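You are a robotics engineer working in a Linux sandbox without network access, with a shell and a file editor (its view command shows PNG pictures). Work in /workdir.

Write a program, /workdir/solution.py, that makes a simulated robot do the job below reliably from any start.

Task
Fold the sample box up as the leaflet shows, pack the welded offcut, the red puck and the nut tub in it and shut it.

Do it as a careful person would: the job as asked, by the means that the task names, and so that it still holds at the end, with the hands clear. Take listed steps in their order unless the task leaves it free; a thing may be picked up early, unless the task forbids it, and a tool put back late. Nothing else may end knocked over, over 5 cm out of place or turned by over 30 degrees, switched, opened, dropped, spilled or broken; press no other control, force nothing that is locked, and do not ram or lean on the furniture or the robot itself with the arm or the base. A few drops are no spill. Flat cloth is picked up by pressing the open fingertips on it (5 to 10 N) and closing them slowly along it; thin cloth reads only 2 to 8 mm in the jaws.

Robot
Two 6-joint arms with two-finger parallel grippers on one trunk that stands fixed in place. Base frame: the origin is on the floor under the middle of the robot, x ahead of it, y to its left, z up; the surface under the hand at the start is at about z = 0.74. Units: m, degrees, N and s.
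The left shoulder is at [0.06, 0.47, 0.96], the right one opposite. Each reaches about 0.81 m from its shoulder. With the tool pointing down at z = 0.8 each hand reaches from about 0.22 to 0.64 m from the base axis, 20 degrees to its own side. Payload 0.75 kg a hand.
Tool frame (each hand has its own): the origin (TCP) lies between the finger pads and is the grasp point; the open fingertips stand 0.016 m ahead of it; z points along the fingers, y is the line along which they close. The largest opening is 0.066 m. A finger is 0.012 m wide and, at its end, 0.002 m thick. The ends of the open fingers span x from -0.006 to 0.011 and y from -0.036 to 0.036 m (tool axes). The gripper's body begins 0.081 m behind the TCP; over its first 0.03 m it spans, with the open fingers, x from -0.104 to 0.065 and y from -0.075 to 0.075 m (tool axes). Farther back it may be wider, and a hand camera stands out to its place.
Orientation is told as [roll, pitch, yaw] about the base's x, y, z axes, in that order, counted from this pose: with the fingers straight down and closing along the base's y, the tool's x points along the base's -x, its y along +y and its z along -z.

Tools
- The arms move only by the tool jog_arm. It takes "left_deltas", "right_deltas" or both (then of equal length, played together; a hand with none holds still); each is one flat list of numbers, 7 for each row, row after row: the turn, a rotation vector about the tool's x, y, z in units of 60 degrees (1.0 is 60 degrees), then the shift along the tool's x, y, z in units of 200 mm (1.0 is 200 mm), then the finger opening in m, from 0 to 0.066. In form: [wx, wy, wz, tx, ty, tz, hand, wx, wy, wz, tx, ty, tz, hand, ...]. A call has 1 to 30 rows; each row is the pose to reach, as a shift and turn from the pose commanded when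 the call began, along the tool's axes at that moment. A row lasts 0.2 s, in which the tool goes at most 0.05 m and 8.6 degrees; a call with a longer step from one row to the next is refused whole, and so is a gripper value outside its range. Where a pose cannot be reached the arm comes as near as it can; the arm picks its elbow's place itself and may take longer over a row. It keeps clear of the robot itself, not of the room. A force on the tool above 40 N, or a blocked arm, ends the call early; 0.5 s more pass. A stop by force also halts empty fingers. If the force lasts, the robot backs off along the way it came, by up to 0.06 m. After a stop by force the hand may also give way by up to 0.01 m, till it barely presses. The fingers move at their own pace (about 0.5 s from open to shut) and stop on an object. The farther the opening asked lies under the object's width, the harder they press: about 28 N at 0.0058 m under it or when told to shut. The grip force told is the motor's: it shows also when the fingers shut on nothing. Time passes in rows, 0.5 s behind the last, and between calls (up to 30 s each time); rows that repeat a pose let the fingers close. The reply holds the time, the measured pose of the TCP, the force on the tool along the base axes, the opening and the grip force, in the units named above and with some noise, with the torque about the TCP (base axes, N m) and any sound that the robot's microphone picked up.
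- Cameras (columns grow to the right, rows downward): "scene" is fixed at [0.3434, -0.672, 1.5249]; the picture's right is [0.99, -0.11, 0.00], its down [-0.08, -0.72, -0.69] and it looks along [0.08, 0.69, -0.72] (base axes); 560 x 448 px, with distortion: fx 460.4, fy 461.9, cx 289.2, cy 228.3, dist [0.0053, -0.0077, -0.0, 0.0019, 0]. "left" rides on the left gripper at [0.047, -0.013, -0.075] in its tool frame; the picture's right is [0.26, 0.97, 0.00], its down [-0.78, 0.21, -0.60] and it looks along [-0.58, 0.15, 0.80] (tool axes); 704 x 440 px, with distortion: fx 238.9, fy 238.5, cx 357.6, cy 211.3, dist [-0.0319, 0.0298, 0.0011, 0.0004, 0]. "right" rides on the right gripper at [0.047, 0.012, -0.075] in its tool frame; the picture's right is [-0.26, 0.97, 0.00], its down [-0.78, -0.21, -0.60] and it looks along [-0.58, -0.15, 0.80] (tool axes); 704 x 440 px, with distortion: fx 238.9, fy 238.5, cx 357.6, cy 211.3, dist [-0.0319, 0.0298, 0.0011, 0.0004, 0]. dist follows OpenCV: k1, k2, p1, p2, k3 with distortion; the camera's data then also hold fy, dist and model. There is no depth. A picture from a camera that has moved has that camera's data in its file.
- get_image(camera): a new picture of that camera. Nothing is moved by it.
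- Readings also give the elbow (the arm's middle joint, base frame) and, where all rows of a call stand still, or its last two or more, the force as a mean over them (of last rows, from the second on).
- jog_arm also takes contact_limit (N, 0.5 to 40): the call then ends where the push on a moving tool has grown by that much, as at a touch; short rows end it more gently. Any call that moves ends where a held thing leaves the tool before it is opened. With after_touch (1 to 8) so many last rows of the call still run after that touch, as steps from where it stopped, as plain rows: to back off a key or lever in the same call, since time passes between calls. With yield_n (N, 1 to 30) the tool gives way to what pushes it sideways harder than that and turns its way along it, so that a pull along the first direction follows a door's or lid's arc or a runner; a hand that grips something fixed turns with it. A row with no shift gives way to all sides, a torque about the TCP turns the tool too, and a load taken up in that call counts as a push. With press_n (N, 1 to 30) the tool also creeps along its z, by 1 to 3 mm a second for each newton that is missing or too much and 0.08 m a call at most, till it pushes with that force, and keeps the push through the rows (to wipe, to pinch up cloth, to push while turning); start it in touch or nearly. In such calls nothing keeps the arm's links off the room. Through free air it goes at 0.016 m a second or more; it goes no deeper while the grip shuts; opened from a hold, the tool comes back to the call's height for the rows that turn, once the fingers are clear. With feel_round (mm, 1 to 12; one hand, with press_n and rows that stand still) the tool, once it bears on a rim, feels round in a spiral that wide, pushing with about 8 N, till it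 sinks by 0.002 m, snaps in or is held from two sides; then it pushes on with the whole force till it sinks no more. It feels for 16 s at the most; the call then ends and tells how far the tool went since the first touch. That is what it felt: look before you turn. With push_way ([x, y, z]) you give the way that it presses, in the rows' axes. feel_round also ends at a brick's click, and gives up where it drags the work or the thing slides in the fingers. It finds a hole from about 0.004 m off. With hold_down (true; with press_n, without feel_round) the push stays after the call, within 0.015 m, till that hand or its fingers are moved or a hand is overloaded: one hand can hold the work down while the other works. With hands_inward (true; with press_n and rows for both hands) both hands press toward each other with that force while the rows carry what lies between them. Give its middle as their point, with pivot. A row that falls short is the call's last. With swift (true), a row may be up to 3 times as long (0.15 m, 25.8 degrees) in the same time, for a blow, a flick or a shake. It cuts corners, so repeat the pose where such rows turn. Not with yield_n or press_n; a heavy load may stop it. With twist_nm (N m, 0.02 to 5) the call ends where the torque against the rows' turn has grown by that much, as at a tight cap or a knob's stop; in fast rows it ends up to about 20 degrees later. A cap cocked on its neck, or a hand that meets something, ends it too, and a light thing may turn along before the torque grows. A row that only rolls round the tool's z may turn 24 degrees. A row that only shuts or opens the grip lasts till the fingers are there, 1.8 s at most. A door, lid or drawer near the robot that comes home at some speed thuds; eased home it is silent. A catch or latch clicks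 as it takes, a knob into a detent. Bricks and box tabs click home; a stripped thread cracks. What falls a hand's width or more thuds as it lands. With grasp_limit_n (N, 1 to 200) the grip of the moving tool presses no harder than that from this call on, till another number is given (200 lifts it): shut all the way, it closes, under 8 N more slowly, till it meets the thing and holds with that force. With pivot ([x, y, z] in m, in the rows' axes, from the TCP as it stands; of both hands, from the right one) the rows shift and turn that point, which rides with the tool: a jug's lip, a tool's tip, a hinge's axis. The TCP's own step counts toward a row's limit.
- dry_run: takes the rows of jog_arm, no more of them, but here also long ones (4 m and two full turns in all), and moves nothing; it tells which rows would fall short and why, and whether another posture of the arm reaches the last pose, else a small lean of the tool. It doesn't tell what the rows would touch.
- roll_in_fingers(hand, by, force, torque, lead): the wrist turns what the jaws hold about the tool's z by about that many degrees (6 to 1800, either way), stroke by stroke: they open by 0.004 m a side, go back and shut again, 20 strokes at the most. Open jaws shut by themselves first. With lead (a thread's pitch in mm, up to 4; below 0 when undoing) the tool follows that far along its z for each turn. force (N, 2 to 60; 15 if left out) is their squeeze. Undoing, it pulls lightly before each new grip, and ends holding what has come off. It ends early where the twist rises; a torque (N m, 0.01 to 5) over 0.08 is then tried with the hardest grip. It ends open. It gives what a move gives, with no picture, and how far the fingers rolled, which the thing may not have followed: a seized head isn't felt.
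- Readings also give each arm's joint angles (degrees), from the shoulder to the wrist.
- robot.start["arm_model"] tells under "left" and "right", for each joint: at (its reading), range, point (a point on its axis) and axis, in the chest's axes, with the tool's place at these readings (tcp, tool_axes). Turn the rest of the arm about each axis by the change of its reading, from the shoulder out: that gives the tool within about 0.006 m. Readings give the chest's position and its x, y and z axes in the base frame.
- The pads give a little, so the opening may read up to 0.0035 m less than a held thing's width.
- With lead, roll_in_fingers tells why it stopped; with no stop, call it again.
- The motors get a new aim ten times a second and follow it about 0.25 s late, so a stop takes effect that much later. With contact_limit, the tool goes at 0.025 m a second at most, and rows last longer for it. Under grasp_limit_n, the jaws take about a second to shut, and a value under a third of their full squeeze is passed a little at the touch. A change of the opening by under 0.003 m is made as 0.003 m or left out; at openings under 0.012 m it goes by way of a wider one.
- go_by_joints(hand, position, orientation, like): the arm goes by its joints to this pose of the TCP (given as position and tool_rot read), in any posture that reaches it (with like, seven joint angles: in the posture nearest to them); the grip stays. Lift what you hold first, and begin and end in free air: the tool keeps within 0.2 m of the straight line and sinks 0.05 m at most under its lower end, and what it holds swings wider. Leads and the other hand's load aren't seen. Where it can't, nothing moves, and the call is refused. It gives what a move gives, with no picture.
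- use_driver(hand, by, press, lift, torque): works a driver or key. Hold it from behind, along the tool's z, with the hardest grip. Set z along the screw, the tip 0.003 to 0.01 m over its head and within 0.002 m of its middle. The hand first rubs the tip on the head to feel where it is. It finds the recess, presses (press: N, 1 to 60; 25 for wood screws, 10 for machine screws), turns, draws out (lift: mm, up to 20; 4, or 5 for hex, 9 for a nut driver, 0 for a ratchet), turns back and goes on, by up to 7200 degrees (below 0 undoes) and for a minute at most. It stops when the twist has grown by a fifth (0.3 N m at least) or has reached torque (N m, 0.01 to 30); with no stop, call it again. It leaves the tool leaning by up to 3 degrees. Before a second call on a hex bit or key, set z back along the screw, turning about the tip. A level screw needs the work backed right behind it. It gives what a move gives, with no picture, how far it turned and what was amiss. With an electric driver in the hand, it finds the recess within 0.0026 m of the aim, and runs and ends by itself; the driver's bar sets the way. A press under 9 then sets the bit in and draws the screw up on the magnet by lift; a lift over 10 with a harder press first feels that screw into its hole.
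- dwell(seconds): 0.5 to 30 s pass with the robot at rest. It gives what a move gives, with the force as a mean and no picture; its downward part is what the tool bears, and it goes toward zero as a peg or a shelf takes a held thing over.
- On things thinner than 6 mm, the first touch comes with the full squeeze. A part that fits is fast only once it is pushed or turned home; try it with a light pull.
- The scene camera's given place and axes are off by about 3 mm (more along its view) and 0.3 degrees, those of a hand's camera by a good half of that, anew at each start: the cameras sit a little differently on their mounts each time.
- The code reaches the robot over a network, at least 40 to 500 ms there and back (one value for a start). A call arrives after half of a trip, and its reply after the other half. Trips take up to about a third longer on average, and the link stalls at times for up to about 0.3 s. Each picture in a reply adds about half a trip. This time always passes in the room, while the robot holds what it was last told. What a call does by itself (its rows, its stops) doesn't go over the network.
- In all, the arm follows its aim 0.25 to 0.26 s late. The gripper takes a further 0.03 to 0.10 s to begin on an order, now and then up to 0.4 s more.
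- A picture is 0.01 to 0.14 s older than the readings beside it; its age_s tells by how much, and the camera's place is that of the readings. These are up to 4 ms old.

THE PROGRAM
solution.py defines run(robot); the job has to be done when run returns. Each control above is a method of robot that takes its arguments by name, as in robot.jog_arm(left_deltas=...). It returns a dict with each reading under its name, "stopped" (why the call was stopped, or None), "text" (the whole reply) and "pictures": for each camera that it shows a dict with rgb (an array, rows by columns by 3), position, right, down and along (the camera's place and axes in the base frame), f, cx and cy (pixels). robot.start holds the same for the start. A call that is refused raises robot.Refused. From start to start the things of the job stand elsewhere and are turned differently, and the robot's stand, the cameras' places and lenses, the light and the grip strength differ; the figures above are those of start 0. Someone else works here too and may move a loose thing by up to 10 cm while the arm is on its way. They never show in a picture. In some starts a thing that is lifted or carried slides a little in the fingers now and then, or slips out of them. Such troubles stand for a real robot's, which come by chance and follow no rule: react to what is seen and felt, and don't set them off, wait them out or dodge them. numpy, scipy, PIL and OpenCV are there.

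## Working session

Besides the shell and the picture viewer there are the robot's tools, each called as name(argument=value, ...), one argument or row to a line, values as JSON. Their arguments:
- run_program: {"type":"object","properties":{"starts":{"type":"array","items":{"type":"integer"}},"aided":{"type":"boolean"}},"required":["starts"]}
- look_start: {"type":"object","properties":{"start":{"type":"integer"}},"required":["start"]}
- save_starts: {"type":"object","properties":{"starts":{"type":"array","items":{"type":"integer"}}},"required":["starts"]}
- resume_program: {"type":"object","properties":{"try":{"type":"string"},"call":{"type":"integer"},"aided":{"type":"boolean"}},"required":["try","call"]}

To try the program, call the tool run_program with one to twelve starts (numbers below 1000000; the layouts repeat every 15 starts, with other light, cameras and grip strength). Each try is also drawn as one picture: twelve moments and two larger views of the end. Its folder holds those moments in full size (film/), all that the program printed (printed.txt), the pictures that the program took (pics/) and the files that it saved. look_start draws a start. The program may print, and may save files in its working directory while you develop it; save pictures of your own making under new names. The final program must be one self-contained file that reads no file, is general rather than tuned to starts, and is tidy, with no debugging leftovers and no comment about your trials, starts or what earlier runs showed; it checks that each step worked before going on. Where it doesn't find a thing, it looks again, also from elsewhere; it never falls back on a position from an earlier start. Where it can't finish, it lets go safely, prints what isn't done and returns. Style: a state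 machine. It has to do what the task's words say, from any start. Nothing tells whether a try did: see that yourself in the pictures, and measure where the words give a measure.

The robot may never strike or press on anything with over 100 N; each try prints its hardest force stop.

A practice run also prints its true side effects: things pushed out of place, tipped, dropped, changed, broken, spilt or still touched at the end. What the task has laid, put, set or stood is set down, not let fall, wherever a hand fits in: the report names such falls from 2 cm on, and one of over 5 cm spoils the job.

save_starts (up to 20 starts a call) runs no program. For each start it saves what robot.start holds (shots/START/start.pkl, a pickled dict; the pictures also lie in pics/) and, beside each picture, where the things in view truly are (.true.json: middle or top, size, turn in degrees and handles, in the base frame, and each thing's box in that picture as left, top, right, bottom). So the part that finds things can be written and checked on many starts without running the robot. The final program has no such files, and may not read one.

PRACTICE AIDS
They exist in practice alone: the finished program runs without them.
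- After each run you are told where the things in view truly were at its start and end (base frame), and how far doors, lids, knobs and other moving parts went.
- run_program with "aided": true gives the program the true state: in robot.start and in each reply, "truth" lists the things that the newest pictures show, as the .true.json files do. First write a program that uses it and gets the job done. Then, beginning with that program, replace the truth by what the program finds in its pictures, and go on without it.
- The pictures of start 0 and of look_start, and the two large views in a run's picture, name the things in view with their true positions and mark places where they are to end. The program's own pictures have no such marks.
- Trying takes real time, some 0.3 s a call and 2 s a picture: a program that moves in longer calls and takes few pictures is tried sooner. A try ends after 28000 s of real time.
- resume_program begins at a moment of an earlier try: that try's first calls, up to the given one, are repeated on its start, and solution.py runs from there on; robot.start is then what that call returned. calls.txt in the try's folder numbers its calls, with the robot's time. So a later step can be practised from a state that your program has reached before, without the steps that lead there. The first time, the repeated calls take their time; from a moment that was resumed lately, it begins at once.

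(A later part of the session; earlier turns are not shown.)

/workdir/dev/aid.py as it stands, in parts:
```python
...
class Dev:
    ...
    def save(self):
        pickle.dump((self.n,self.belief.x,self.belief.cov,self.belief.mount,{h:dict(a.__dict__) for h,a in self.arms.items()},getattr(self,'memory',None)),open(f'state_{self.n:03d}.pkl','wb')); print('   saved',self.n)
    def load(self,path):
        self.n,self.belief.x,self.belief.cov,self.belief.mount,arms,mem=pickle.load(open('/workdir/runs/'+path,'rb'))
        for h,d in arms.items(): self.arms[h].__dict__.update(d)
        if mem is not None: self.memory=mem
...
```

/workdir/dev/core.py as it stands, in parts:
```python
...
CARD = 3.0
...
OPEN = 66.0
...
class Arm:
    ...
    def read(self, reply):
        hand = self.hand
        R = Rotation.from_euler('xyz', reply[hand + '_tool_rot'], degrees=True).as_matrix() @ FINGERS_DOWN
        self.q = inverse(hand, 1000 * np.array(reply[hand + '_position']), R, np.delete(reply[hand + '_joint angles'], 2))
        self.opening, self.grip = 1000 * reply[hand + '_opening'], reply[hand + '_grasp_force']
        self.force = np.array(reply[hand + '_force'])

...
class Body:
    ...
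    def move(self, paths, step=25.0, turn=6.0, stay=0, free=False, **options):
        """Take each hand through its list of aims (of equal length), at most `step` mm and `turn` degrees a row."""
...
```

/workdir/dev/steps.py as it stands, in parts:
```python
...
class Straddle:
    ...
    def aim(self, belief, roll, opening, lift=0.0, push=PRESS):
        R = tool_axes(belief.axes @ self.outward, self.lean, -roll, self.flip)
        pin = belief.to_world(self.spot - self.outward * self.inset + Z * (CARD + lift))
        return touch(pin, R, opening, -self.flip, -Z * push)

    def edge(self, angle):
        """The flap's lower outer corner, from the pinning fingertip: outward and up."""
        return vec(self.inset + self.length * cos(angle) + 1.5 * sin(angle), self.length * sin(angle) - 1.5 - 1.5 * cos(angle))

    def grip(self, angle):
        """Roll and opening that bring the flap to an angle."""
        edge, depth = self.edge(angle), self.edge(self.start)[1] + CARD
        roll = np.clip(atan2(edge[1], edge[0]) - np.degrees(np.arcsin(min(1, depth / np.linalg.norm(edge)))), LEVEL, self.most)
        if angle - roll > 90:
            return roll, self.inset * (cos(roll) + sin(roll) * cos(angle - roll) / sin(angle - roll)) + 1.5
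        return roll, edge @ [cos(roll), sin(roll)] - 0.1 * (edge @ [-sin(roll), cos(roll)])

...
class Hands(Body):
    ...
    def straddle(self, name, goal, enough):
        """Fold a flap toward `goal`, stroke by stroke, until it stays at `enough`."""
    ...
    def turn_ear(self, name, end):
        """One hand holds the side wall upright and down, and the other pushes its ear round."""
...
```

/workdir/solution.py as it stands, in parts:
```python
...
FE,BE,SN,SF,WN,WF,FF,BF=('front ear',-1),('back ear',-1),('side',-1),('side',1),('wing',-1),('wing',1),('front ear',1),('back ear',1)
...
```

```bash
cd /workdir; cat dev/steps.py
```

```text
from core import *
import itertools

# ---------------------------------------------------------------- skills

PRESS = 19.0      # holds the card down whichever way the joints' friction acts
LEVEL = -1.0      # the roll at which one fingertip is on the card and the other just over the table
GAPE = 58.0       # the opening with which the fingers go down over a wall
NOTHING = np.zeros((0, 4))


def surface_points(number, spacing=22):
    grid = np.mgrid[-121:121:spacing, -141:233:spacing].reshape(2, -1).T
    grid = grid[inside(PANELS[NAMES[number]].outline, grid)]
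    return np.r_[np.c_[grid, np.full(len(grid), CARD / 2)], EDGE_POINT[EDGE_PANEL == number][::4]]


SURFACE = {name: surface_points(number) for number, name in enumerate(NAMES)}


def other(hand):
    return 'left' if hand == 'right' else 'right'


def kind(name):
    return name if isinstance(name, str) else name[0]


def outward(name):
    """The way from a panel's crease to its far edge on the flat blank."""
    return np.cross(Z, PANELS[name].axis)


def length(name):
    return ((PANELS[name].outline - PANELS[name].pivot[:2]) @ outward(name)[:2]).max()


def crease_spots(name, beyond=0.0):
    """Places along a crease at which to work on it, so far beyond it."""
    places = {'side': (0, -35, 35), 'wing': (160, 145, 175), 'front ear': (98,), 'back ear': (101,)}.get(kind(name), (0, -40, 40))
    along = abs(PANELS[name].axis) * (name[1] if 'ear' in kind(name) else 1)
    return [PANELS[name].pivot * [1, 1, 0] + along * place + outward(name) * beyond for place in places]


def parked(hand):
    side = np.sign(SHOULDER[hand][1])
    return Aim([330, side * 330, 980], rot(Z * -side * 30) @ FINGERS_DOWN, OPEN)


def carried(aim, before, after):
    """The aim that lies to the box after a change as it did before."""
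    return Aim(after.to_world(before.to_box(aim.p)), after.axes @ before.axes.T @ aim.R, aim.opening, aim.push)


def leaning(hand, point, lean, swing=0.0):
    """Tool axes with the wrist leaned from over a point toward the shoulder, or `swing` beside that way."""
    way = point - SHOULDER[hand]
    return rot(Z * (atan2(way[1], way[0]) + swing)) @ rot(-Y * lean) @ FINGERS_DOWN


def within_reach(hand, aim):
    """The aim, drawn toward the shoulder if it lies too far from it."""
    excess = stretch(hand, aim.p, aim.R) - 592
    return aim.but(unit(SHOULDER[hand] - (aim.p - WRIST_TO_TCP * aim.R[:, 2])) * excess) if excess > 0 else aim


def swept(aims):
    return np.concatenate([hand_spheres(aim) for aim in aims])


def ranked(options):
    """The options (room, cost, plan) that have room, the best mix of room and cost first."""
    return sorted((option for option in options if option[0] > 0), key=lambda option: option[1] - min(option[0], 30))


def best(options, what):
    options = ranked(options)
    if not options:
        raise Trouble(f'no room to {what}')
    return options[0][2]


class Straddle:
    """Folding a flap up with one hand: one finger pins the panel that the flap is hinged to, and the
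    other takes the flap's edge along by friction while the hand rolls about the pinning fingertip."""

    def __init__(self, name, hand, spot, lean, flip):
        self.name, self.hand, self.spot, self.lean, self.flip = name, hand, spot, lean, flip
        self.outward, self.length = outward(name), length(name)
        self.most = 38 if 'ear' in kind(name) else 30
        self.begin_at(0)

    def begin_at(self, angle):
        self.start = max(angle, 0)
        self.inset = min(59.5 - self.length * cos(self.start) - 3 * sin(self.start), 42)

    def aim(self, belief, roll, opening, lift=0.0, push=PRESS):
        R = tool_axes(belief.axes @ self.outward, self.lean, -roll, self.flip)
        pin = belief.to_world(self.spot - self.outward * self.inset + Z * (CARD + lift))
        return touch(pin, R, opening, -self.flip, -Z * push)

    def edge(self, angle):
        """The flap's lower outer corner, from the pinning fingertip: outward and up."""
        return vec(self.inset + self.length * cos(angle) + 1.5 * sin(angle), self.length * sin(angle) - 1.5 - 1.5 * cos(angle))

    def grip(self, angle):
        """Roll and opening that bring the flap to an angle."""
        edge, depth = self.edge(angle), self.edge(self.start)[1] + CARD
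        roll = np.clip(atan2(edge[1], edge[0]) - np.degrees(np.arcsin(min(1, depth / np.linalg.norm(edge)))), LEVEL, self.most)
        if angle - roll > 90:
            return roll, self.inset * (cos(roll) + sin(roll) * cos(angle - roll) / sin(angle - roll)) + 1.5
        return roll, edge @ [cos(roll), sin(roll)] - 0.1 * (edge @ [-sin(roll), cos(roll)])

    def stroke(self, belief, goal):
        """The aims of one stroke and the angle it gets to: the edge sticks to the pad until the flap is well ahead of the roll."""
        end = next(angle for angle in range(int(self.start), 181) if angle >= goal or self.grip(angle)[0] >= self.most)
        if end - self.most > 58:
            end = goal
        grips = [self.grip(angle) for angle in np.linspace(self.start, end, int((end - self.start) / 7) + 2)]
        return [self.aim(belief, roll, max(opening - 4, 3)) for roll, opening in grips], end

    def outline(self, belief):
        return [self.aim(belief, LEVEL, OPEN, 45), self.aim(belief, LEVEL, OPEN), self.aim(belief, self.most, OPEN), self.aim(belief, self.most, 3)]


class Hands(Body):
    """What the hands can do with the box."""

    def __init__(self, robot):
        super().__init__(robot)
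        self.surroundings = NOTHING

    def box_points(self, angles=None):
        placed = place_panels({**self.belief.angles, **(angles or {})}, self.belief.origin, self.belief.axes)
        points = np.concatenate([SURFACE[name] @ R.T + t for name, (R, t) in placed.items()])
        return np.c_[points, np.full(len(points), CARD / 2)]

    def room(self, hand, aims, obstacles):
        obstacles = np.r_[self.surroundings, obstacles]
        least = np.inf
        for aim in aims:
            least = min(least, freedom(hand, aim, obstacles))
            if least <= 0:
                break
        return least

    def travel(self, goals, height=None):
        """Take the hands through free air to the goals: up, across by their joints, and down."""
        height = height or self.box_points()[:, 2].max() + 35
        paths = {}
        for hand, goal in goals.items():
            start = self.aim(hand).but(push=np.zeros(3))
            ends = [within_reach(hand, aim.but(Z * max(0, height - min(aim.fingertip(1)[2], aim.fingertip(-1)[2])))) for aim in (start, goal)]
            a, b = (inverse(hand, aim.p, aim.R) for aim in ends)
            paths[hand] = [ends[0]]
            for share in np.linspace(0, 1, 7)[1:]:
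                R = forward(hand, a + (b - a) * share)[1]
                paths[hand].append(within_reach(hand, Aim(ends[0].p + (ends[1].p - ends[0].p) * share, R, goal.opening)))
            paths[hand].append(goal)
        self.move(paths, step=32, turn=7, stay=1, free=True, grasp_limit_n=200)

    def park(self, *hands):
        goals = {hand: parked(hand) for hand in hands if np.linalg.norm(self.aim(hand).p - parked(hand).p) > 20}
        if goals:
            self.travel(goals)

    def approach(self, hand, aim, height):
        """Bring a hand over an aim and look; returns the aim, moved along with what the look has corrected."""
        before = self.belief.copy()
        self.travel({hand: within_reach(hand, aim.but(Z * height, push=np.zeros(3)))})
        self.look(hand)
        return carried(aim, before, self.belief)

    def let_up(self, hand, lift=0.0):
        """Take a press off, and the fingers up by `lift`."""
        eased = self.aim(hand).but(push=np.zeros(3))
        self.move({hand: [eased, within_reach(hand, eased.but(Z * lift))]}, step=15, free=lift > 10, stay=1)

    def let_go(self, hand, opening=GAPE):
        self.move({hand: [self.aim(hand).but(opening=opening, push=np.zeros(3))]}, stay=2)
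        self.let_up(hand, 50)

    # ---- pressing

    def plan_pin(self, hand, spots, obstacles):
        """The ways in which a hand's closed fingers can press on one of some spots of the flat card."""
        for spot, lean, swing, spin in itertools.product(spots, (0, 12, 22, 32, 42), (0, -25, 25, -50, 50), (0, -45, 45)):
            if lean or not swing:
                point = self.belief.to_world(spot + Z * CARD)
                aim = touch(point, leaning(hand, point, lean, swing) @ rot(Z * spin), 0, push=-Z * PRESS)
                yield self.room(hand, [aim, aim.but(Z * 45)], obstacles), 0.25 * lean + 0.05 * abs(swing) + 0.05 * abs(spin), aim

    def press(self, hand, aim):
        aim = self.approach(hand, aim, 45)
        eased = aim.but(push=np.zeros(3))
        self.reach({hand: eased.but(Z * 7)}, within=2.5, step=15)
        self.move({hand: [eased, aim]}, step=4, stay=1)
        self.report('pressed', hand)

    # ---- pinching

    def pinch_aims(self, name, rolls=(0, 12, 24)):
        """The ways in which a hand can take a raised side wall or ear by its faces, each with its cost."""
        across = self.belief.axes @ outward(name)
        spots = [spot + X * name[1] * 4 for spot in crease_spots(name)] if 'ear' in kind(name) else crease_spots(name)
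        for spot, lean, roll, flip in itertools.product(spots, range(-50, 51, 10), rolls, (1, -1)):
            point = self.belief.to_world(spot + Z * 6 + outward(name) * 4 * sin(roll))
            yield 0.25 * abs(lean) + 0.5 * roll, touch(point, tool_axes(across, lean, roll, flip), 0)

    def handles(self):
        angle = self.belief.angle
        return [name for name in HINGES if angle(name) > 55 and (kind(name) == 'side' or 'ear' in kind(name) and angle(PANELS[name].parent) < 5)]

    def pinch(self, hand, aim, opening=GAPE):
        aim = self.approach(hand, aim.but(opening=opening), 50)
        self.reach({hand: aim}, within=2, step=15)
        self.move({hand: [aim.but(opening=0)]}, stay=2)
        self.report('pinched', hand)
        if self.arms[hand].opening < 0.5:
            raise Trouble('the fingers closed on nothing')

    # ---- folding a flap with one hand

    def plan_straddle(self, name):
        obstacles = self.box_points()
        options = []
        for hand, (rank, spot), lean, flip in itertools.product(HANDS, enumerate(crease_spots(name)), (0, -10, 10, -18, 18, -25, 25, -32, 32), (1, -1)):
            fold = Straddle(name, hand, spot, lean, flip)
            options.append((self.room(hand, fold.outline(self.belief), obstacles), 0.6 * abs(lean) + 3 * (rank > 0), fold))
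        return options

    def straddle(self, name, goal, enough):
        """Fold a flap toward `goal`, stroke by stroke, until it stays at `enough`."""
        belief, fold = self.belief, best(self.plan_straddle(name), f'fold the {kind(name)}')
        hand = fold.hand
        print('   straddle', hand, fold.spot, fold.lean, fold.flip)
        self.park(other(hand))
        fold.begin_at(belief.angle(name))
        self.travel({hand: fold.aim(belief, LEVEL, OPEN, 45, 0)})
        self.look(hand)
        for _ in range(7):
            fold.begin_at(belief.angle(name))
            self.reach({hand: fold.aim(belief, LEVEL, OPEN, 8, 0)}, step=15)
            if fold.start < 5:
                self.look(hand)
            self.move({hand: [fold.aim(belief, LEVEL, OPEN, 0, 0), fold.aim(belief, LEVEL, OPEN)]}, step=4, stay=1)
            self.report('pinned', hand, True)
            path, end = fold.stroke(belief, goal)
            self.move({hand: path[:1]}, turn=4, step=5, stay=2, grasp_limit_n=9)
            self.move({hand: path}, turn=4, step=5, stay=3)
            self.report(f'stroke to {end}', hand)
            freed = path[-1].but(path[-1].R[:, 1] * fold.flip * (OPEN - path[-1].opening) / 2, OPEN, np.zeros(3))
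            self.move({hand: [freed, freed.but(Z * 12), fold.aim(belief, LEVEL, OPEN, 22, 0)]}, step=8, stay=1, free=True, grasp_limit_n=200)
            belief.loosen(3, 1.5)
            self.look(hand, name, np.arange(fold.start, min(0.66 * end, 90) + 10, 14))
            self.report('rest', hand, True)
            if belief.angle(name) >= enough:
                return self.let_up(hand, 30)
        raise Trouble(f'the {kind(name)} does not stay up')

    # ---- moving the blank by a handle

    def carry(self, place):
        """Slide the box on the table to a place (x, y, heading)."""
        belief, steps = self.belief, []
        start = belief.x[[0, 1, 5]]
        for share in np.linspace(0, 1, 5):
            steps.append(belief.copy())
            steps[-1].x[[0, 1, 5]] = start + share * vec(*(place[:2] - start[:2]), wrap(place[2] - start[2]))
        obstacles = self.box_points()
        hand, aim = best(((min(self.room(hand, [aim.but(opening=GAPE)], obstacles),
                               self.room(hand, [carried(aim, belief, step) for step in steps[2::2]], NOTHING)), cost, (hand, aim))
                          for handle in self.handles() for hand in HANDS for cost, aim in self.pinch_aims(handle)), 'move the box')
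        self.park(other(hand))
        self.pinch(hand, aim)
        held = self.aim(hand)
        self.move({hand: [carried(held, belief, step).but(Z * 2) for step in steps] + [carried(held, belief, steps[-1])]}, step=12, turn=4, stay=1)
        self.let_go(hand)
        belief.x[[0, 1, 5]] = steps[-1].x[[0, 1, 5]]
        belief.loosen(6, 4)
        self.look(hand)
        self.report('carried', hand, True)

    # ---- breaking a fresh crease with both hands

    def swing(self, aim, name, angles, share):
        """The aims that carry a pinched point round a crease, with the hand taking a share of the turn."""
        pivot, axis = self.belief.to_world(PANELS[name].pivot), self.belief.axes @ PANELS[name].axis
        return [Aim(pivot + rot(axis * angle) @ (aim.p - pivot), rot(axis * angle * share) @ aim.R, aim.opening) for angle in angles]

    def swung_points(self, name, angle):
        pivot, axis = self.belief.to_world(PANELS[name].pivot), self.belief.axes @ PANELS[name].axis
        points = self.box_points()
        swung = pivot + (points[:, :3] - pivot) @ rot(axis * angle).T
        return np.r_[points, np.c_[swung, points[:, 3]][swung[:, 2] > TABLE]]

    def plan_bend(self, name, handle, angle, share):
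        lifted = name in chain(handle)
        angles = np.linspace(0, angle if lifted else -angle, 9)
        spots = crease_spots(name, -70) + crease_spots(name, -110) if lifted else crease_spots(name, 7)
        flat, raised = self.box_points(), self.box_points({name: angle}) if lifted else self.swung_points(name, -angle)
        grips = ranked((min(self.room(hand, [aim.but(opening=GAPE)], flat), self.room(hand, self.swing(aim, name, angles[4::4], share), NOTHING)),
                        cost, (hand, aim)) for hand in HANDS for cost, aim in self.pinch_aims(handle))
        options = []
        for room, cost, (hand, aim) in sum(([g for g in grips if g[2][0] == hand][:7:2] for hand in HANDS), []):
            obstacles = np.r_[raised, swept(self.swing(aim.but(opening=GAPE), name, angles[::2], share))]
            options += [(min(room, o[0]), cost + o[1], (hand, aim, o[2])) for o in self.plan_pin(other(hand), spots, obstacles)]
        return options

    def bend(self, name, handle, angle, share):
        """One hand pins the card on one side of a crease, and the other swings what is on its other side by a handle."""
        belief = self.belief
        lifted = name in chain(handle)
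        angles = np.linspace(0, angle if lifted else -angle, 9)
        options = self.plan_bend(name, handle, angle, share)
        hand, grip, pin = best(options, f'bend the {kind(name)}')
        print('   bend', name, hand, belief.to_box(grip.fingertip()), grip.R[:, 2] @ belief.axes * 10, 'pin', belief.to_box(pin.fingertip()), pin.R[:, 2] @ belief.axes * 10, ranked(options)[0][0])
        before = belief.copy()
        self.park(other(hand))
        self.pinch(hand, grip)
        self.press(other(hand), carried(pin, before, belief))
        path = self.swing(self.aim(hand), name, angles, share)
        for part in (path[1:4], path[4:7], path[7:]):
            self.move({hand: part}, step=12, turn=4, stay=1)
            self.report('swung', [hand, other(hand)])
        if not lifted:
            self.move({hand: path[::-1]}, step=15, stay=1)
        self.let_go(hand)
        self.let_up(other(hand), 50)
        belief.loosen(4, 2)
        belief.expect(name, 0.66 * angle - 17, 10)
        self.look(other(hand))
        self.look(hand)
        self.report('bent', None, True)

    # ---- ears

    def ear_point(self, name, angle, face):
        """Where the middle of the closed fingers is, level with an ear's top edge, when they touch its outer (-1) or inner face."""
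        R, t = place_panels({PANELS[name].parent: 90, name: angle}, self.belief.origin, self.belief.axes)[name]
        pivot = PANELS[name].pivot
        return R @ vec(name[1] * 116, pivot[1] + np.sign(pivot[1]) * 29, CARD / 2 + 10.5 * face) + t

    def ear_path(self, hand, name, angles, lean, face):
        R = leaning(hand, self.ear_point(name, 70, face), lean)
        return [Aim.tip(self.ear_point(name, angle, face) + R[:, 2] * 19, R, 0) for angle in angles]

    def plan_ear(self, name, start, end):
        wall = PANELS[name].parent
        obstacles = self.box_points({wall: 90})
        options = []
        for holder in HANDS:
            hand = other(holder)
            grips = ranked((self.room(holder, [aim.but(opening=GAPE)], obstacles), cost, aim) for cost, aim in self.pinch_aims(wall, (0,)))
            for lean in range(0, 45, 6):
                path = self.ear_path(hand, name, np.linspace(start, end, 4), lean, np.sign(start - end))
                own, needed = self.room(hand, path, obstacles), swept(path)
                options += [(min(own, room, 2 * gap_between(needed, hand_spheres(grip))), cost + 0.5 * lean, (holder, grip, lean))
                            for room, cost, grip in grips]
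        return options

    def turn_ear(self, name, end):
        """One hand holds the side wall upright and down, and the other pushes its ear round."""
        belief, wall = self.belief, PANELS[name].parent
        face = 1 if end < belief.angle(name) else -1
        start = belief.angle(name) + 18 * face
        holder, grip, lean = best(self.plan_ear(name, start, end), f'turn the {kind(name)}')
        hand = other(holder)
        print('   ear', name, holder, belief.to_box(grip.fingertip()), grip.R[:, 2] @ belief.axes * 10, 'lean', lean)
        self.park(hand)
        self.pinch(holder, grip)
        self.move({holder: [self.aim(holder).but(-Z * 3), self.aim(holder).but(-Z * 3, push=-Z * 15)]}, stay=1)
        rest = belief.angle(wall)
        belief.expect(wall, 88, 6)
        belief.loosen(3, 2)
        self.travel({hand: self.ear_path(hand, name, [start], lean, face)[0].but(Z * 40)})
        self.look(hand)
        self.reach({hand: self.ear_path(hand, name, [start], lean, face)[0]}, within=3, step=15)
        self.report('beside ear', hand, True)
        for part in np.array_split(np.linspace(start, end, 13)[1:], 3):
            self.shove({hand: self.ear_path(hand, name, part, lean, face)}, step=8)
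            self.report('pushed', hand)
        back = self.ear_path(hand, name, [end + 45 * face], lean, face)[0]
        self.move({hand: [back, within_reach(hand, back.but(Z * 45))]}, step=12, free=True)
        self.let_go(holder)
        belief.expect(name, 72 if face < 0 else 0, 12)
        belief.expect(wall, max(rest, 50), 8)
        belief.loosen(3, 2)
        self.look(hand)
        self.look(holder)
        self.report('ear', None, True)
```

```bash
cd /workdir; sed -n 345,425p dev/core.py; cat dev/aid.py; cat solution.py; cat dev/mock.py dev/dry.py; cat p.sh
```

```text
class Belief:
    """Gaussian estimate of the box's pose, its hinge angles, the arms' joint offsets and the scene camera's seat."""

    def __init__(self):
        self.x = np.zeros(STATE_SIZE)
        self.x[2] = TABLE
        spread = np.full(STATE_SIZE, 0.02)
        spread[SCENE] = [4, 4, 4, 0.35, 0.35, 0.35]
        for hand in HANDS:
            spread[ARM[hand]] = [0.8, 0.8, 0.8, 2, 1.5, 2.5, 3, 3, 3]
        self.cov = np.diag(spread ** 2)
        self.mount = dict(MOUNT)

    def copy(self):
        other = Belief()
        other.x, other.cov, other.mount = self.x.copy(), self.cov.copy(), self.mount
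        return other

    def reset(self, index, value, spread):
        index = np.arange(STATE_SIZE)[index]
        self.x[index], self.cov[index], self.cov[:, index] = value, 0, 0
        self.cov[index, index] = np.square(spread)

    def loosen(self, shift, turn):
        """Allow for the box having slid on the table."""
        self.cov[[0, 1, 5], [0, 1, 5]] += vec(shift, shift, turn) ** 2

    def expect(self, name, angle, spread):
        self.reset(SLOT[name], angle, spread)

    def angle(self, name):
        return self.x[SLOT[name]]

    def spread(self, name):
        return np.sqrt(self.cov[SLOT[name], SLOT[name]])

    @property
    def angles(self):
        return dict(zip(HINGES, self.x[ANGLES]))

    @property
    def origin(self):
        return self.x[:3].copy()

    @property
    def axes(self):
        return rot(vec(self.x[3], self.x[4], 0)) @ rot(Z * self.x[5])

    def to_world(self, point):
        return self.origin + np.asarray(point, float) @ self.axes.T

    def to_box(self, point):
        return (point - self.origin) @ self.axes

    def placed(self):
        return place_panels(self.angles, self.origin, self.axes)

    def tool(self, hand, q):
        offsets = self.x[ARM[hand]]
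        p, R, jacobian = forward(hand, q + offsets[:6])
        return p + offsets[6:], R, jacobian

    def joints(self, hand, p, R, near=None):
        offsets = self.x[ARM[hand]]
        return inverse(hand, p - offsets[6:], R, near) - offsets[:6]

    def seat(self, view, camera, given):
        """Put the view's camera where the estimate has it. Returns how it shifts and turns with the state."""
        change = np.zeros((6, STATE_SIZE))
        if camera == 'scene':
            view.eye, view.axes = given[0] + self.x[SCENE][:3], rot(self.x[SCENE][3:]) @ given[1]
            change[:, SCENE] = np.eye(6)
            return change
        p, R, jacobian = self.tool(camera, given)
        arm = R @ self.mount[camera][0]
        view.eye, view.axes = p + arm + self.x[JITTER][:3], rot(self.x[JITTER][3:]) @ R @ self.mount[camera][1]
        jacobian[:3] += np.radians(np.cross(jacobian[3:].T, arm)).T
        change[:, ARM[camera]] = np.c_[jacobian, np.eye(6)[:, :3]]
        change[:, JITTER] = np.eye(6)
        return change
import os,pickle,re,sys
from core import *
import core
np.set_printoptions(precision=1,suppress=True,linewidth=220)
KNOWN=set(['stopped','text','time','chest position','chest axes','truth','pictures','arm_model','taken','stops so far'])
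TRUE={'front':'front wall','top':'wall top','inner':'inner wall','back':'back wall','lid':'lid','flap':'lid flap'}
for s,n in ((1,'right'),(-1,'left')):
    TRUE['side',s]=n+' side'; TRUE['front ear',s]=n+' front ear'; TRUE['back ear',s]=n+' back ear'; TRUE['wing',s]=n+' lid wing'
def short(k): return k if isinstance(k,str) else ''.join(w[0] for w in k[0].split()).upper()+'+-'[k[1]<0]
def draw(belief,view,path,scale=1):
    im=cv2.resize(view.rgb.astype(np.uint8)[...,::-1].copy(),None,fx=scale,fy=scale,interpolation=cv2.INTER_CUBIC)
    idx,px,n,_,oc=belief.edges(view,np.zeros((6,STATE_SIZE)))
    for i,p,o in zip(idx,px,oc):
        cv2.circle(im,tuple(int(v) for v in np.round(((p+.5)*scale-.5)*4)),3,((255,0,0) if o else (0,255,255)) if i in view.fitting else (0,0,255),-1,cv2.LINE_AA,2)
    cv2.imwrite(path,im)
class Dev:
    """mixin: logging, truth, saved shots, resume"""
    def call(self,control,**kw):
        r=super().call(control,**kw); self.n=getattr(self,'n',0)+1; self.last=r
        if r.get('truth'): self.T={t['name'].replace('sample box ',''):t for t in r['truth']}
        ex={k:v for k,v in r.items() if k not in KNOWN and not k.startswith(('left_','right_')) and 'joints allow' not in k}
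        if ex or r.get('stopped'): print('   !!',self.n,str(r.get('stopped') or ex)[:150])
        if 'left_force' in r:
            with open('log.pkl','ab') as f: pickle.dump((self.n,control,{h:(a.q,a.sent.copy(),a.way.copy(),a.push,a.force,np.array(r[h+'_wrist_torque']),a.opening,r[h+'_grasp_force'],a.resting) for h,a in self.arms.items()},self.true_angles()),f)
        return r
    def picture(self,camera):
        p=super().picture(camera); self.lastpic=p; return p
    def look(self,camera,*a,**k):
        before=self.belief.copy(); v=super().look(camera,*a,**k)
        pickle.dump(dict(cam=camera,pic=self.lastpic,q={h:a.q for h,a in self.arms.items()},o={h:a.opening for h,a in self.arms.items()},x=before.x,cov=before.cov,mount=before.mount,after=self.belief.x,truth=getattr(self,'T',None)),open(f'look_{self.n:03d}.pkl','wb'))
        draw(self.belief,v,f'look_{self.n:03d}.jpg')
        return v
    def true_angles(self): return {k:self.T[v]['now'] for k,v in TRUE.items() if v in getattr(self,'T',{})}
    def report(self,tag='',hand=None,est=False):
        A=self.true_angles(); P=self.__dict__.setdefault('told',{}); s=''
        for k,a in A.items():
            e=self.belief.angle(k); off=est and abs(e-a)>4
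            if abs(a-P.get(k,0))>2.4 or off: s+=f' {short(k)}={a:.0f}'+(f'({e:.0f})' if off else ''); P[k]=a
        t=getattr(self,'T',{}).get('sample box')
        if t:
            c=np.r_[1000*np.array(t['centre']),t['yaw']]
            if abs(c-P.get('box',0)).max()>3: s+=f" box{c.round().astype(int)}"; P['box']=c
            d=self.belief.x[[0,1,5]]-c[[0,1,3]]; d[2]=wrap(d[2])
            if est and abs(d).max()>5: s+=f' OFF{d}'
        for h in ([hand] if isinstance(hand,str) else hand or []):
            a=self.actual(h); m=self.aim(h); i=lambda v:np.round(v).astype(int)
            s+=f' |{h[0]} e{i((a.p-m.p)@self.belief.axes)} o{a.opening:.1f} F{i(self.arms[h].force@self.belief.axes)}'
        print(f'[{self.n}] {tag}:{s}')
    def seed(self):
        self.n=0; st=self.robot.start; self.T={t['name'].replace('sample box ',''):t for t in st['truth']}
        k=int(re.search(r'start(\d+)',os.getcwd()).group(1))%15
        self.belief.reset([0,1,5],np.load('/workdir/dev/true_start_pose.npy')[k],[3,3,1])
        for h in HANDS: self.belief.mount[h]=calibrate_mount(h,st['pictures'][h],66)
    def save(self):
        pickle.dump((self.n,self.belief.x,self.belief.cov,self.belief.mount,{h:dict(a.__dict__) for h,a in self.arms.items()},getattr(self,'memory',None)),open(f'state_{self.n:03d}.pkl','wb')); print('   saved',self.n)
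    def load(self,path):
        self.n,self.belief.x,self.belief.cov,self.belief.mount,arms,mem=pickle.load(open('/workdir/runs/'+path,'rb'))
        for h,d in arms.items(): self.arms[h].__dict__.update(d)
        if mem is not None: self.memory=mem
class DevBody(Dev,Body): pass
def down(heading,lean=0,spin=0): return rot(Z*heading)@rot(-Y*lean)@FINGERS_DOWN@rot(Z*spin)
def tips(b,h,tag=''):
    a=b.actual(h); o=[]; B=b.belief
    for fi in (-1,1):
        c=B.to_box(np.array([(x,y*fi,0) for x in (-4.8,4.8) for y in (0,2.6)])@a.R.T+a.fingertip(fi))
        o.append(np.r_[B.to_box(a.fingertip(fi))[:2],c[:,2].min()])
    A=' '.join(f'{short(k)}={v:.0f}' for k,v in b.true_angles().items() if abs(v)>0.9)
    t=getattr(b,'T',{}).get('sample box',dict(centre=[],yaw=0))
    print(f'[{b.n}]',tag,o[0],o[1],f"o={a.opening:.1f}/{b.arms[h].aimed_opening:.1f} g={b.arms[h].grip}",'F',b.arms[h].force@B.axes,A,[round(1000*v) for v in t['centre']],t['yaw'])
import sys; sys.path.insert(0,'/workdir/dev')
from aid import *
from steps import *
class D(Dev,Hands): pass
def run(robot):
    try: job(robot)
    except Trouble as e: print('TROUBLE',e)
    print(' '*3000)
FE,BE,SN,SF,WN,WF,FF,BF=('front ear',-1),('back ear',-1),('side',-1),('side',1),('wing',-1),('wing',1),('front ear',1),('back ear',1)
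def job(robot):
    b=D(robot); b.load('039_start13/state_135.pkl'); B=b.belief
    b.straddle(SN,90,42); b.save()
    b.turn_ear(FE,-45); b.save()
    b.straddle(SN,150,72); b.save()
    b.turn_ear(FE,150); b.save()
    b.carry(vec(400,0,12)); b.save()
    b.turn_ear(FF,150); b.save()
    b.carry(vec(410,-20,-15)); b.save()
    b.bend('front',SN,52,1.0); b.save()
"""kinematic stand-in: no physics, the belief's expectations are taken as true"""
import sys,pickle,time; sys.path.insert(0,'/workdir/dev')
from core import *
np.set_printoptions(precision=0,suppress=True,linewidth=220)
class R0:
    def __init__(s,k): s.start=pickle.load(open(f'/workdir/shots/{k}/start.pkl','rb'))
class Mock:
    t=0; n=0; quiet=True
    def call(self,control,**kw):
        self.n+=1
        if control=='jog_arm':
            self.t+=0.7+0.2*max(len(v)//7 for k,v in kw.items() if k.endswith('deltas'))
            for k,v in kw.items():
                if k.endswith('deltas'):
                    r=np.array(v).reshape(-1,7); d=np.diff(np.r_[np.zeros((1,7)),r],axis=0)
                    if np.linalg.norm(d[:,3:6],axis=1).max()*200>50: print('!! step too long',np.linalg.norm(d[:,3:6],axis=1)*200)
                    Rs=[np.eye(3)]+[rot(x*60) for x in r[:,:3]]
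                    if max(np.linalg.norm(rotvec(a.T@b)) for a,b in zip(Rs,Rs[1:]))>8.6: print('!! turn too long')
            for a in self.arms.values(): a.q=a.resting.copy(); a.opening=a.aimed_opening
            g=gap_between(*[hand_spheres(self.actual(h)) for h in HANDS])
            if g<3: print('!! hands gap',round(g))
        return {'stopped':None}
    def look(self,*a,**k): self.t+=0.3
    def picture(self,*a,**k): pass
    def report(self,tag='',*a,**k):
        if not self.quiet: print(tag)
    def save(self): print('  t',round(self.t),'n',self.n)
    def seed(self):
        self.belief.reset([0,1,5],np.load('/workdir/dev/true_start_pose.npy')[self.k],[3,3,1])
def make(cls,k):
    b=type('M',(Mock,cls),{})(R0(k)); b.k=k; return b
"""run solution.py's job() on the kinematic stand-in"""
from mock import *
import aid, importlib, os
sys.path.insert(0,'/workdir'); import solution
class M(Mock,solution.D):
    def look(self,camera,name=None,guesses=()):
        self.t+=.3
        if name: self.belief.expect(name,max(guesses)-8,1)
    def call(self,control,**kw):
        r=Mock.call(self,control,**kw)
        for a in self.arms.values(): a.opening=max(a.opening,1.8)
        return r
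    def true_angles(self): return {k:self.belief.angle(k) for k in HINGES}
solution.D=M; M.k=int(sys.argv[1]) if len(sys.argv)>1 else 13
try: solution.job(R0(M.k))
except Trouble as e: print('TROUBLE',e)
#!/bin/bash
# print the printed.txt of the newest N runs
for d in $(ls -d runs/* | tail -${1:-1}); do echo "== $d"; grep -v '^ *$' $d/printed.txt | cut -c1-${2:-230}; done
```

```bash
cd /workdir; cat runs/040_start13/printed.txt | cut -c1-260 | head -70; ls runs/040_start13 runs/040_start13/pics | head -80
```

```text
   straddle right [-84. -35.   0.] 18 1
[141] pinned: S+=73 S-=23(9) FE-=65 W-=9 box[416 -25 742 -12] |r e[-1 -2  0] o66.0 F[ 1  3 11]
[143] stroke to 63: S-=78 |r e[-1 -3 -1] o45.1 F[ -7 -14  20]
[145] rest: S-=39 |r e[0 1 1] o65.8 F[ 6 14 -7]
[147] pinned: |r e[-1 -2  0] o66.0 F[ 2  2 10]
[149] stroke to 90: S-=92 |r e[-4 -3 -1] o34.4 F[-6 -7 17]
[151] rest: S-=46 |r e[0 0 0] o65.8 F[ 5 14 -8]
   saved 152
   ear ('front ear', -1) left [-84.   35.    8.4] [ 0.  -5.  -8.7] lean 6
[158] pinched: S-=89 box[424 -24 741 -11] |l e[6 1 5] o1.8 F[ 7 -4  0]
[163] beside ear: |r e[ 0  0 -1] o0.0 F[1 3 5]
[164] pushed: FE-=35 |r e[0 2 2] o0.0 F[ 7 15 -6]
[165] pushed: FE-=-4 |r e[ 1 -2  0] o0.0 F[ 7 14 -6]
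[166] pushed: FE-=-49 |r e[2 0 1] o0.0 F[ 6 13 -5]
[171] ear: S-=50 FE-=-6 box[428 -27 742 -11]
   saved 171
   straddle right [-84. -35.   0.] 18 1
[176] pinned: |r e[-1 -2  0] o66.0 F[-1 -2 13]
[178] stroke to 150: S-=89 |r e[-3 -2  0] o33.6 F[ 3  5 17]
[180] rest: S-=53 |r e[-2 -1  0] o66.0 F[ 3  7 -8]
[184] pinned: |r e[-1 -1  0] o66.0 F[ 0 -3 13]
[186] stroke to 150: S-=89 FE-=-2 |r e[-3 -1  0] o34.2 F[ 2  6 16]
[188] rest: S-=54 FE-=-2(-7) |r e[0 0 0] o66.0 F[ 5  9 -8]
[192] pinned: FE-=-2(-7) |r e[-1 -2  0] o66.0 F[ 0 -1 14]
[194] stroke to 150: S-=89 |r e[-3 -2  0] o35.5 F[ 3  5 17]
[196] rest: S-=54 FE-=-1(-7) |r e[-2 -2 -2] o66.0 F[ 2  4 -9]
[199] pinned: FE-=-1(-7) |r e[ 0 -1 -1] o66.0 F[-1 -1 10]
[201] stroke to 150: S-=89 |r e[-3 -2  0] o37.3 F[ 1  5 18]
[203] rest: S-=54 FE-=-1(-7) box[432 -28 742 -10] |r e[ 1 -1  1] o65.9 F[ 3  8 -9]
[205] pinned: FE-=-1(-7) |r e[-2 -1  0] o66.0 F[ 0  2 13]
[207] stroke to 150: S-=88 |r e[-4 -2  0] o35.9 F[ 3  7 18]
[209] rest: S-=54 FE-=-1(-7) |r e[-2 -4 -2] o66.0 F[ 3  5 -9]
[213] pinned: FE-=-1(-7) |r e[-1 -1  0] o66.0 F[ 4  7 12]
[215] stroke to 150: S-=89 |r e[-3 -1  0] o36.8 F[ 4  7 16]
[217] rest: S-=55 FE-=-1(-7) |r e[ 0 -2 -2] o66.0 F[ 3  6 -8]
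[219] pinned: FE-=-1(-7) |r e[-3 -1  0] o66.0 F[ 1  3 10]
[221] stroke to 150: S-=88 |r e[-5 -2  0] o34.8 F[ 4  7 17]
[223] rest: S-=55 FE-=-1(-7) |r e[-2 -3 -2] o66.0 F[ 2  5 -8]
TROUBLE the side does not stay up
                                                                                                                                                                                                                                                                    
runs/040_start13:
calls.txt
film
film.png
log.pkl
look_138.jpg
look_138.pkl
look_145.jpg
look_145.pkl
look_151.jpg
look_151.pkl
look_155.jpg
look_155.pkl
look_161.jpg
look_161.pkl
look_170.jpg
look_170.pkl
look_171.jpg
look_171.pkl
look_174.jpg
look_174.pkl
look_180.jpg
look_180.pkl
look_188.jpg
look_188.pkl
look_196.jpg
look_196.pkl
look_203.jpg
look_203.pkl
look_209.jpg
look_209.pkl
look_217.jpg
look_217.pkl
look_223.jpg
look_223.pkl
pics
printed.txt
solution.py
state_152.pkl
state_171.pkl

runs/040_start13/pics:
169_right.json
169_right.png
172_right.json
172_right.png
180_right.json
180_right.png
187_right.json
187_right.png
191_left.json
191_left.png
198_right.json
198_right.png
207_right.json
207_right.png
208_left.json
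208_left.png
212_right.json
212_right.png
219_right.json
219_right.png
227_right.json
227_right.png
236_right.json
236_right.png
244_right.json
244_right.png
250_right.json
250_right.png
259_right.json
259_right.png
265_right.json
265_right.png
```

```bash
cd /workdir
python3 - <<'E'
import re
s=open('dev/steps.py').read()
s=s.replace("edge, depth = self.edge(angle), self.edge(self.start)[1] + CARD\n","edge, depth = self.edge(angle), min(self.edge(self.start)[1] + CARD, 14)\n")
s=s.replace("""            self.move({hand: path[:1]}, turn=4, step=5, stay=2, grasp_limit_n=9)
""","""            rolled = fold.aim(belief, fold.grip(fold.start)[0], OPEN)
            self.move({hand: [rolled, path[0]]}, turn=4, step=5, stay=2, grasp_limit_n=9)
""")
open('dev/steps.py','w').write(s)
s=open('solution.py').read()
s=s.replace("b.load('039_start13/state_135.pkl')","b.load('040_start13/state_171.pkl')").replace("    b.straddle(SN,90,42); b.save()\n    b.turn_ear(FE,-45); b.save()\n","")
open('solution.py','w').write(s)
E
cd dev; python3 dry.py
```

```text
   straddle right [-84. -35.   0.] 18 1
  t 23 n 179
   ear ('front ear', -1) left [-84.   35.    9.1] [ 0.  -6.4 -7.7] lean 0
  t 53 n 192
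  t 70 n 199
   ear ('front ear', 1) left [84.  35.   7.6] [ 0.  -3.4 -9.4] lean 24
  t 101 n 212
  t 120 n 219
   bend front left [-84.   35.    9.7] [ 0.  -7.7 -6.4] pin [ -0.  -66.2   6.2] [ 0.1  6.7 -7.4] 26.46830598000912
  t 156 n 233
```

View /workdir/runs/040_start13/film.png

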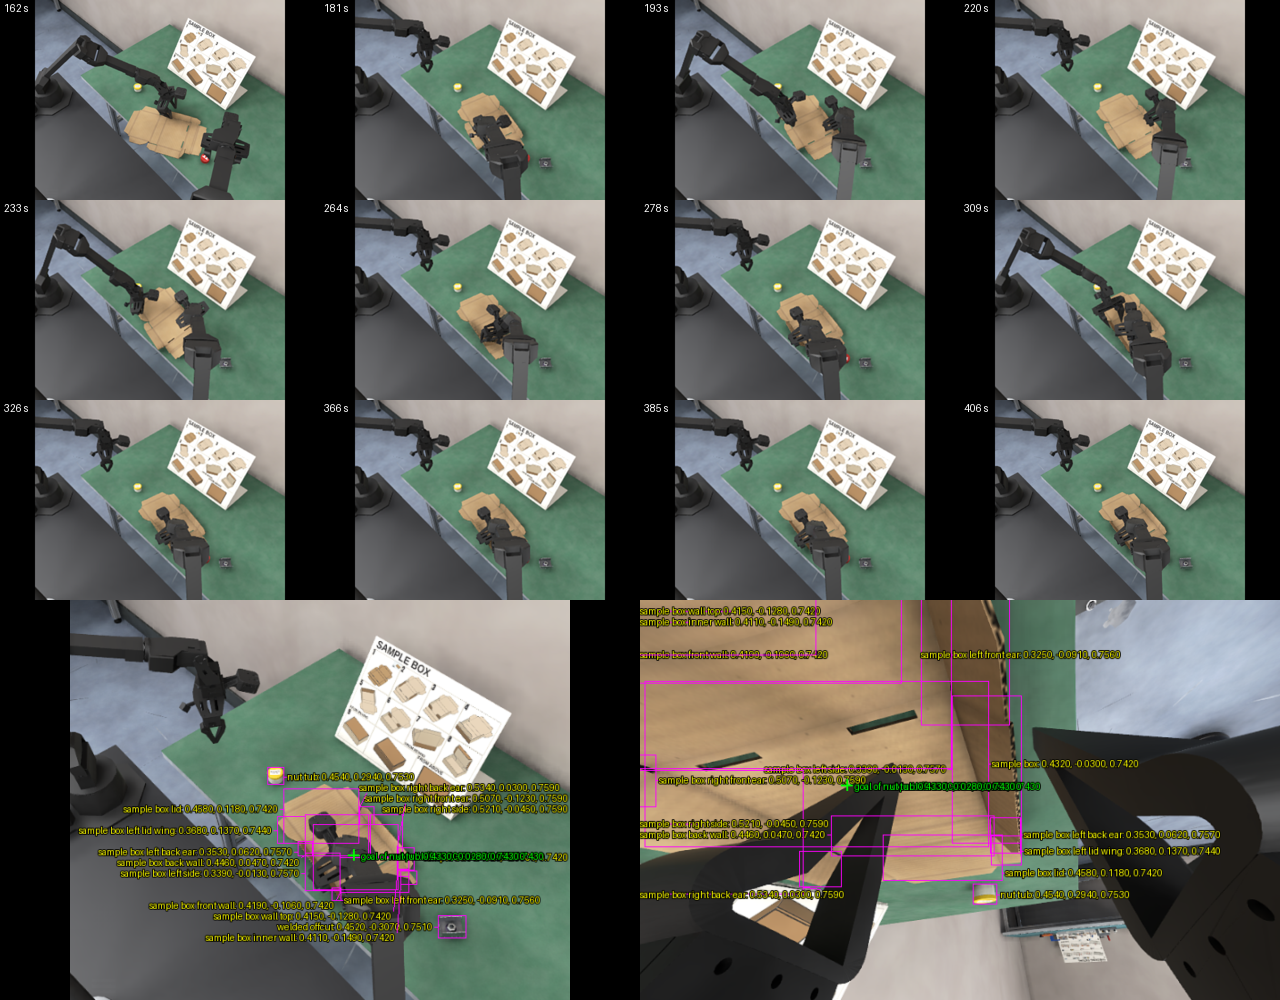

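resume_program(
  try="040_start13",
  call=171,
  aided=true,
)

```text
start 13: the program ran to its end; ended at 464 s after 85 calls; force stops 0; side effects: none; picture: runs/041_start13/film.png
truly, at the start (base frame, m): sample box middle [0.418, -0.005, 0.741], turned -11.0 degrees; welded offcut middle [0.452, -0.307, 0.751], turned 140.0 degrees; sample box inside top [0.418, -0.003, 0.743], turned -11.0 degrees; red puck middle [0.405, -0.23, 0.75], turned -86.0 degrees; nut tub middle [0.454, 0.294, 0.753], turned -41.0 degrees; sample box left back ear middle [0.333, 0.091, 0.741], turned to 0.0 degrees (shut 90.0, open 0.0); sample box left lid wing middle [0.357, 0.163, 0.741], turned to 0.0 degrees (shut 90.0, open 0.0); sample box left side middle [0.317, 0.015, 0.741], turned to 0.0 degrees (shut 90.0, open 0.0); sample box back wall middle [0.433, 0.071, 0.741], turned to -0.0 degrees (shut 90.0, open 0.0); sample box inner wall middle [0.394, -0.124, 0.741], turned to 0.0 degrees (shut 90.0, open 0.0); sample box lid middle [0.447, 0.142, 0.741], turned to -0.0 degrees (shut 90.0, open 0.0); sample box wall top middle [0.398, -0.103, 0.741], turned to -0.0 degrees (shut 90.0, open 0.0); sample box front wall middle [0.402, -0.081, 0.741], turned to -0.0 degrees (shut 90.0, open 0.0); sample box lid flap middle [0.461, 0.209, 0.741], turned to 0.0 degrees (shut 90.0, open 0.0); sample box left front ear middle [0.302, -0.062, 0.741], turned to 0.0 degrees (shut 90.0, open 0.0); sample box right front ear middle [0.503, -0.102, 0.741], turned to -0.0 degrees (shut 90.0, open 0.0)
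truly, at the end (base frame, m): sample box middle [0.413, -0.019, 0.742], turned -14.0 degrees; welded offcut middle [0.452, -0.307, 0.751], turned 140.0 degrees; sample box inside top [0.413, -0.018, 0.743], turned -14.0 degrees; red puck middle [0.405, -0.23, 0.75], turned -86.0 degrees; nut tub middle [0.454, 0.294, 0.753], turned -41.0 degrees; sample box left back ear middle [0.345, 0.077, 0.759], turned to 0.2 degrees (shut 90.0, open 0.0); sample box front wall middle [0.393, -0.095, 0.744], turned to 9.1 degrees (shut 90.0, open 0.0); sample box wall top middle [0.388, -0.116, 0.748], turned to 0.5 degrees (shut 90.0, open 0.0); sample box left side middle [0.326, 0.003, 0.759], turned to 73.9 degrees (shut 90.0, open 0.0); sample box inner wall middle [0.383, -0.136, 0.752], turned to -0.0 degrees (shut 90.0, open 0.0); sample box left front ear middle [0.331, -0.063, 0.765], turned to 73.5 degrees (shut 90.0, open 0.0); sample box right front ear middle [0.464, -0.096, 0.765], turned to 75.3 degrees (shut 90.0, open 0.0); sample box back wall middle [0.432, 0.056, 0.742], turned to -0.1 degrees (shut 90.0, open 0.0); sample box left lid wing middle [0.361, 0.151, 0.744], turned to 8.9 degrees (shut 90.0, open 0.0); sample box right side middle [0.499, -0.042, 0.759], turned to 73.1 degrees (shut 90.0, open 0.0); sample box lid middle [0.45, 0.126, 0.742], turned to 0.0 degrees (shut 90.0, open 0.0)
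truly, parts that move: sample box left back ear turns from 90 (shut) to 0 (open) degrees: 0 at the start, -14.1 to 0.6 on the way, 0.2 at the end; sample box left lid wing turns from 90 (shut) to 0 (open) degrees: 0 at the start, 0 to 8.9 on the way, 8.9 at the end; sample box left side turns from 90 (shut) to 0 (open) degrees: 0 at the start, 0 to 141.3 on the way, 73.9 at the end; sample box back wall turns from 90 (shut) to 0 (open) degrees: -0 at the start, -0.1 to 0.6 on the way, -0.1 at the end; sample box inner wall turns from 90 (shut) to 0 (open) degrees: 0 at the start, 0 to 0 on the way, -0 at the end; sample box lid turns from 90 (shut) to 0 (open) degrees: -0 at the start, -0.1 to 0.1 on the way, 0 at the end; sample box wall top turns from 90 (shut) to 0 (open) degrees: -0 at the start, -0 to 0.5 on the way, 0.5 at the end; sample box front wall turns from 90 (shut) to 0 (open) degrees: -0 at the start, -0 to 51.1 on the way, 9.1 at the end
```

```bash
cd /workdir; ./p.sh
```

```text
== runs/041_start13
   straddle right [-84. -35.   0.] 18 1
[176] pinned: S+=73 S-=50 FE-=-6 W-=9 box[428 -27 741 -11] |r e[ 0 -2  0] o66.0 F[ 0  2 14]
[178] stroke to 150: S-=141 FE-=-17 BE-=-14 |r e[-3 -1  0] o21.5 F[ 1 -2 21]
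[180] rest: S-=74 FE-=-7 BE-=0 |r e[1 1 1] o66.0 F[ 7 15 -6]
   saved 181
   ear ('front ear', -1) left [-84.   35.    9.1] [ 0.  -6.4 -7.7] lean 0
[188] pinched: S-=90 |l e[-1  1 -1] o1.8 F[11 -6 -1]
[193] beside ear: S-=90(83) |r e[1 0 0] o0.0 F[2 4 4]
[194] pushed: FE-=46 |r e[-1  1  1] o0.0 F[ -6 -13   3]
[195] pushed: FE-=100 |r e[ 2 -2  0] o0.0 F[ -7 -15   3]
[196] pushed: FE-=146 |r e[2 0 0] o0.0 F[ -6 -16   4]
[201] ear: S-=74 FE-=74 box[436 -29 742 -12]
   saved 201
[206] pinched: S-=90 |r e[ 0  0 -2] o1.8 F[ 6 17  0]
[210] carried: S-=74 box[402  -1 742  12] |r e[1 2 4] o57.8 F[ 0  0 -8]
   saved 210
   ear ('front ear', 1) left [84.  35.   7.6] [ 0.  -3.4 -9.4] lean 24
[215] pinched: S+=90 W+=8 |l e[-1 -1 -1] o1.8 F[ 3 -3  4]
[219] beside ear: |r e[1 1 2] o0.0 F[-6 -4  4]
[220] pushed: FE+=20 |r e[ 8 -2 10] o0.0 F[17  9 -5]
[221] pushed: FE+=98 |r e[ 2 -2  1] o0.0 F[-13 -10   4]
[222] pushed: FE+=150 |r e[-7  3 -8] o0.0 F[-15 -11   4]
[227] ear: S+=73(78) FE+=76
   saved 227
[232] pinched: S-=90 |r e[0 0 0] o1.8 F[ 0 -1  6]
[236] carried: S+=73(78) S-=74 box[411 -19 742 -14] |r e[0 1 4] o57.8 F[ 1  0 -7]
   saved 236
   bend front left [-84.   35.    9.7] [ 0.  -7.7 -6.4] pin [ -0.  -66.2   6.2] [ 0.1  6.7 -7.4] 26.26397891182313
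[241] pinched: S-=90 |l e[1 0 0] o1.8 F[-2  3  3]
[247] pressed: |r e[1 0 0] o0.0 F[-1  1 15]
[248] swung: front=19 box[412 -23 761 -14] |l e[ 1  1 -1] o1.9 F[  4  -3 -13] |r e[1 0 0] o0.0 F[ 1  4 16]
[249] swung: front=38 FE-=84 box[410 -32 778 -14] |l e[ 1  1 -1] o1.9 F[-10  10  -1] |r e[1 0 0] o0.0 F[ 0  2 15]
[250] swung: front=51 box[407 -41 787 -14] |l e[ 1  2 -1] o1.8 F[-14  15   1] |r e[1 0 0] o0.0 F[ 0  3 15]
[256] bent: front=9 S+=73(77) S-=74 FE-=74 box[413 -19 742 -14]
   saved 256
```

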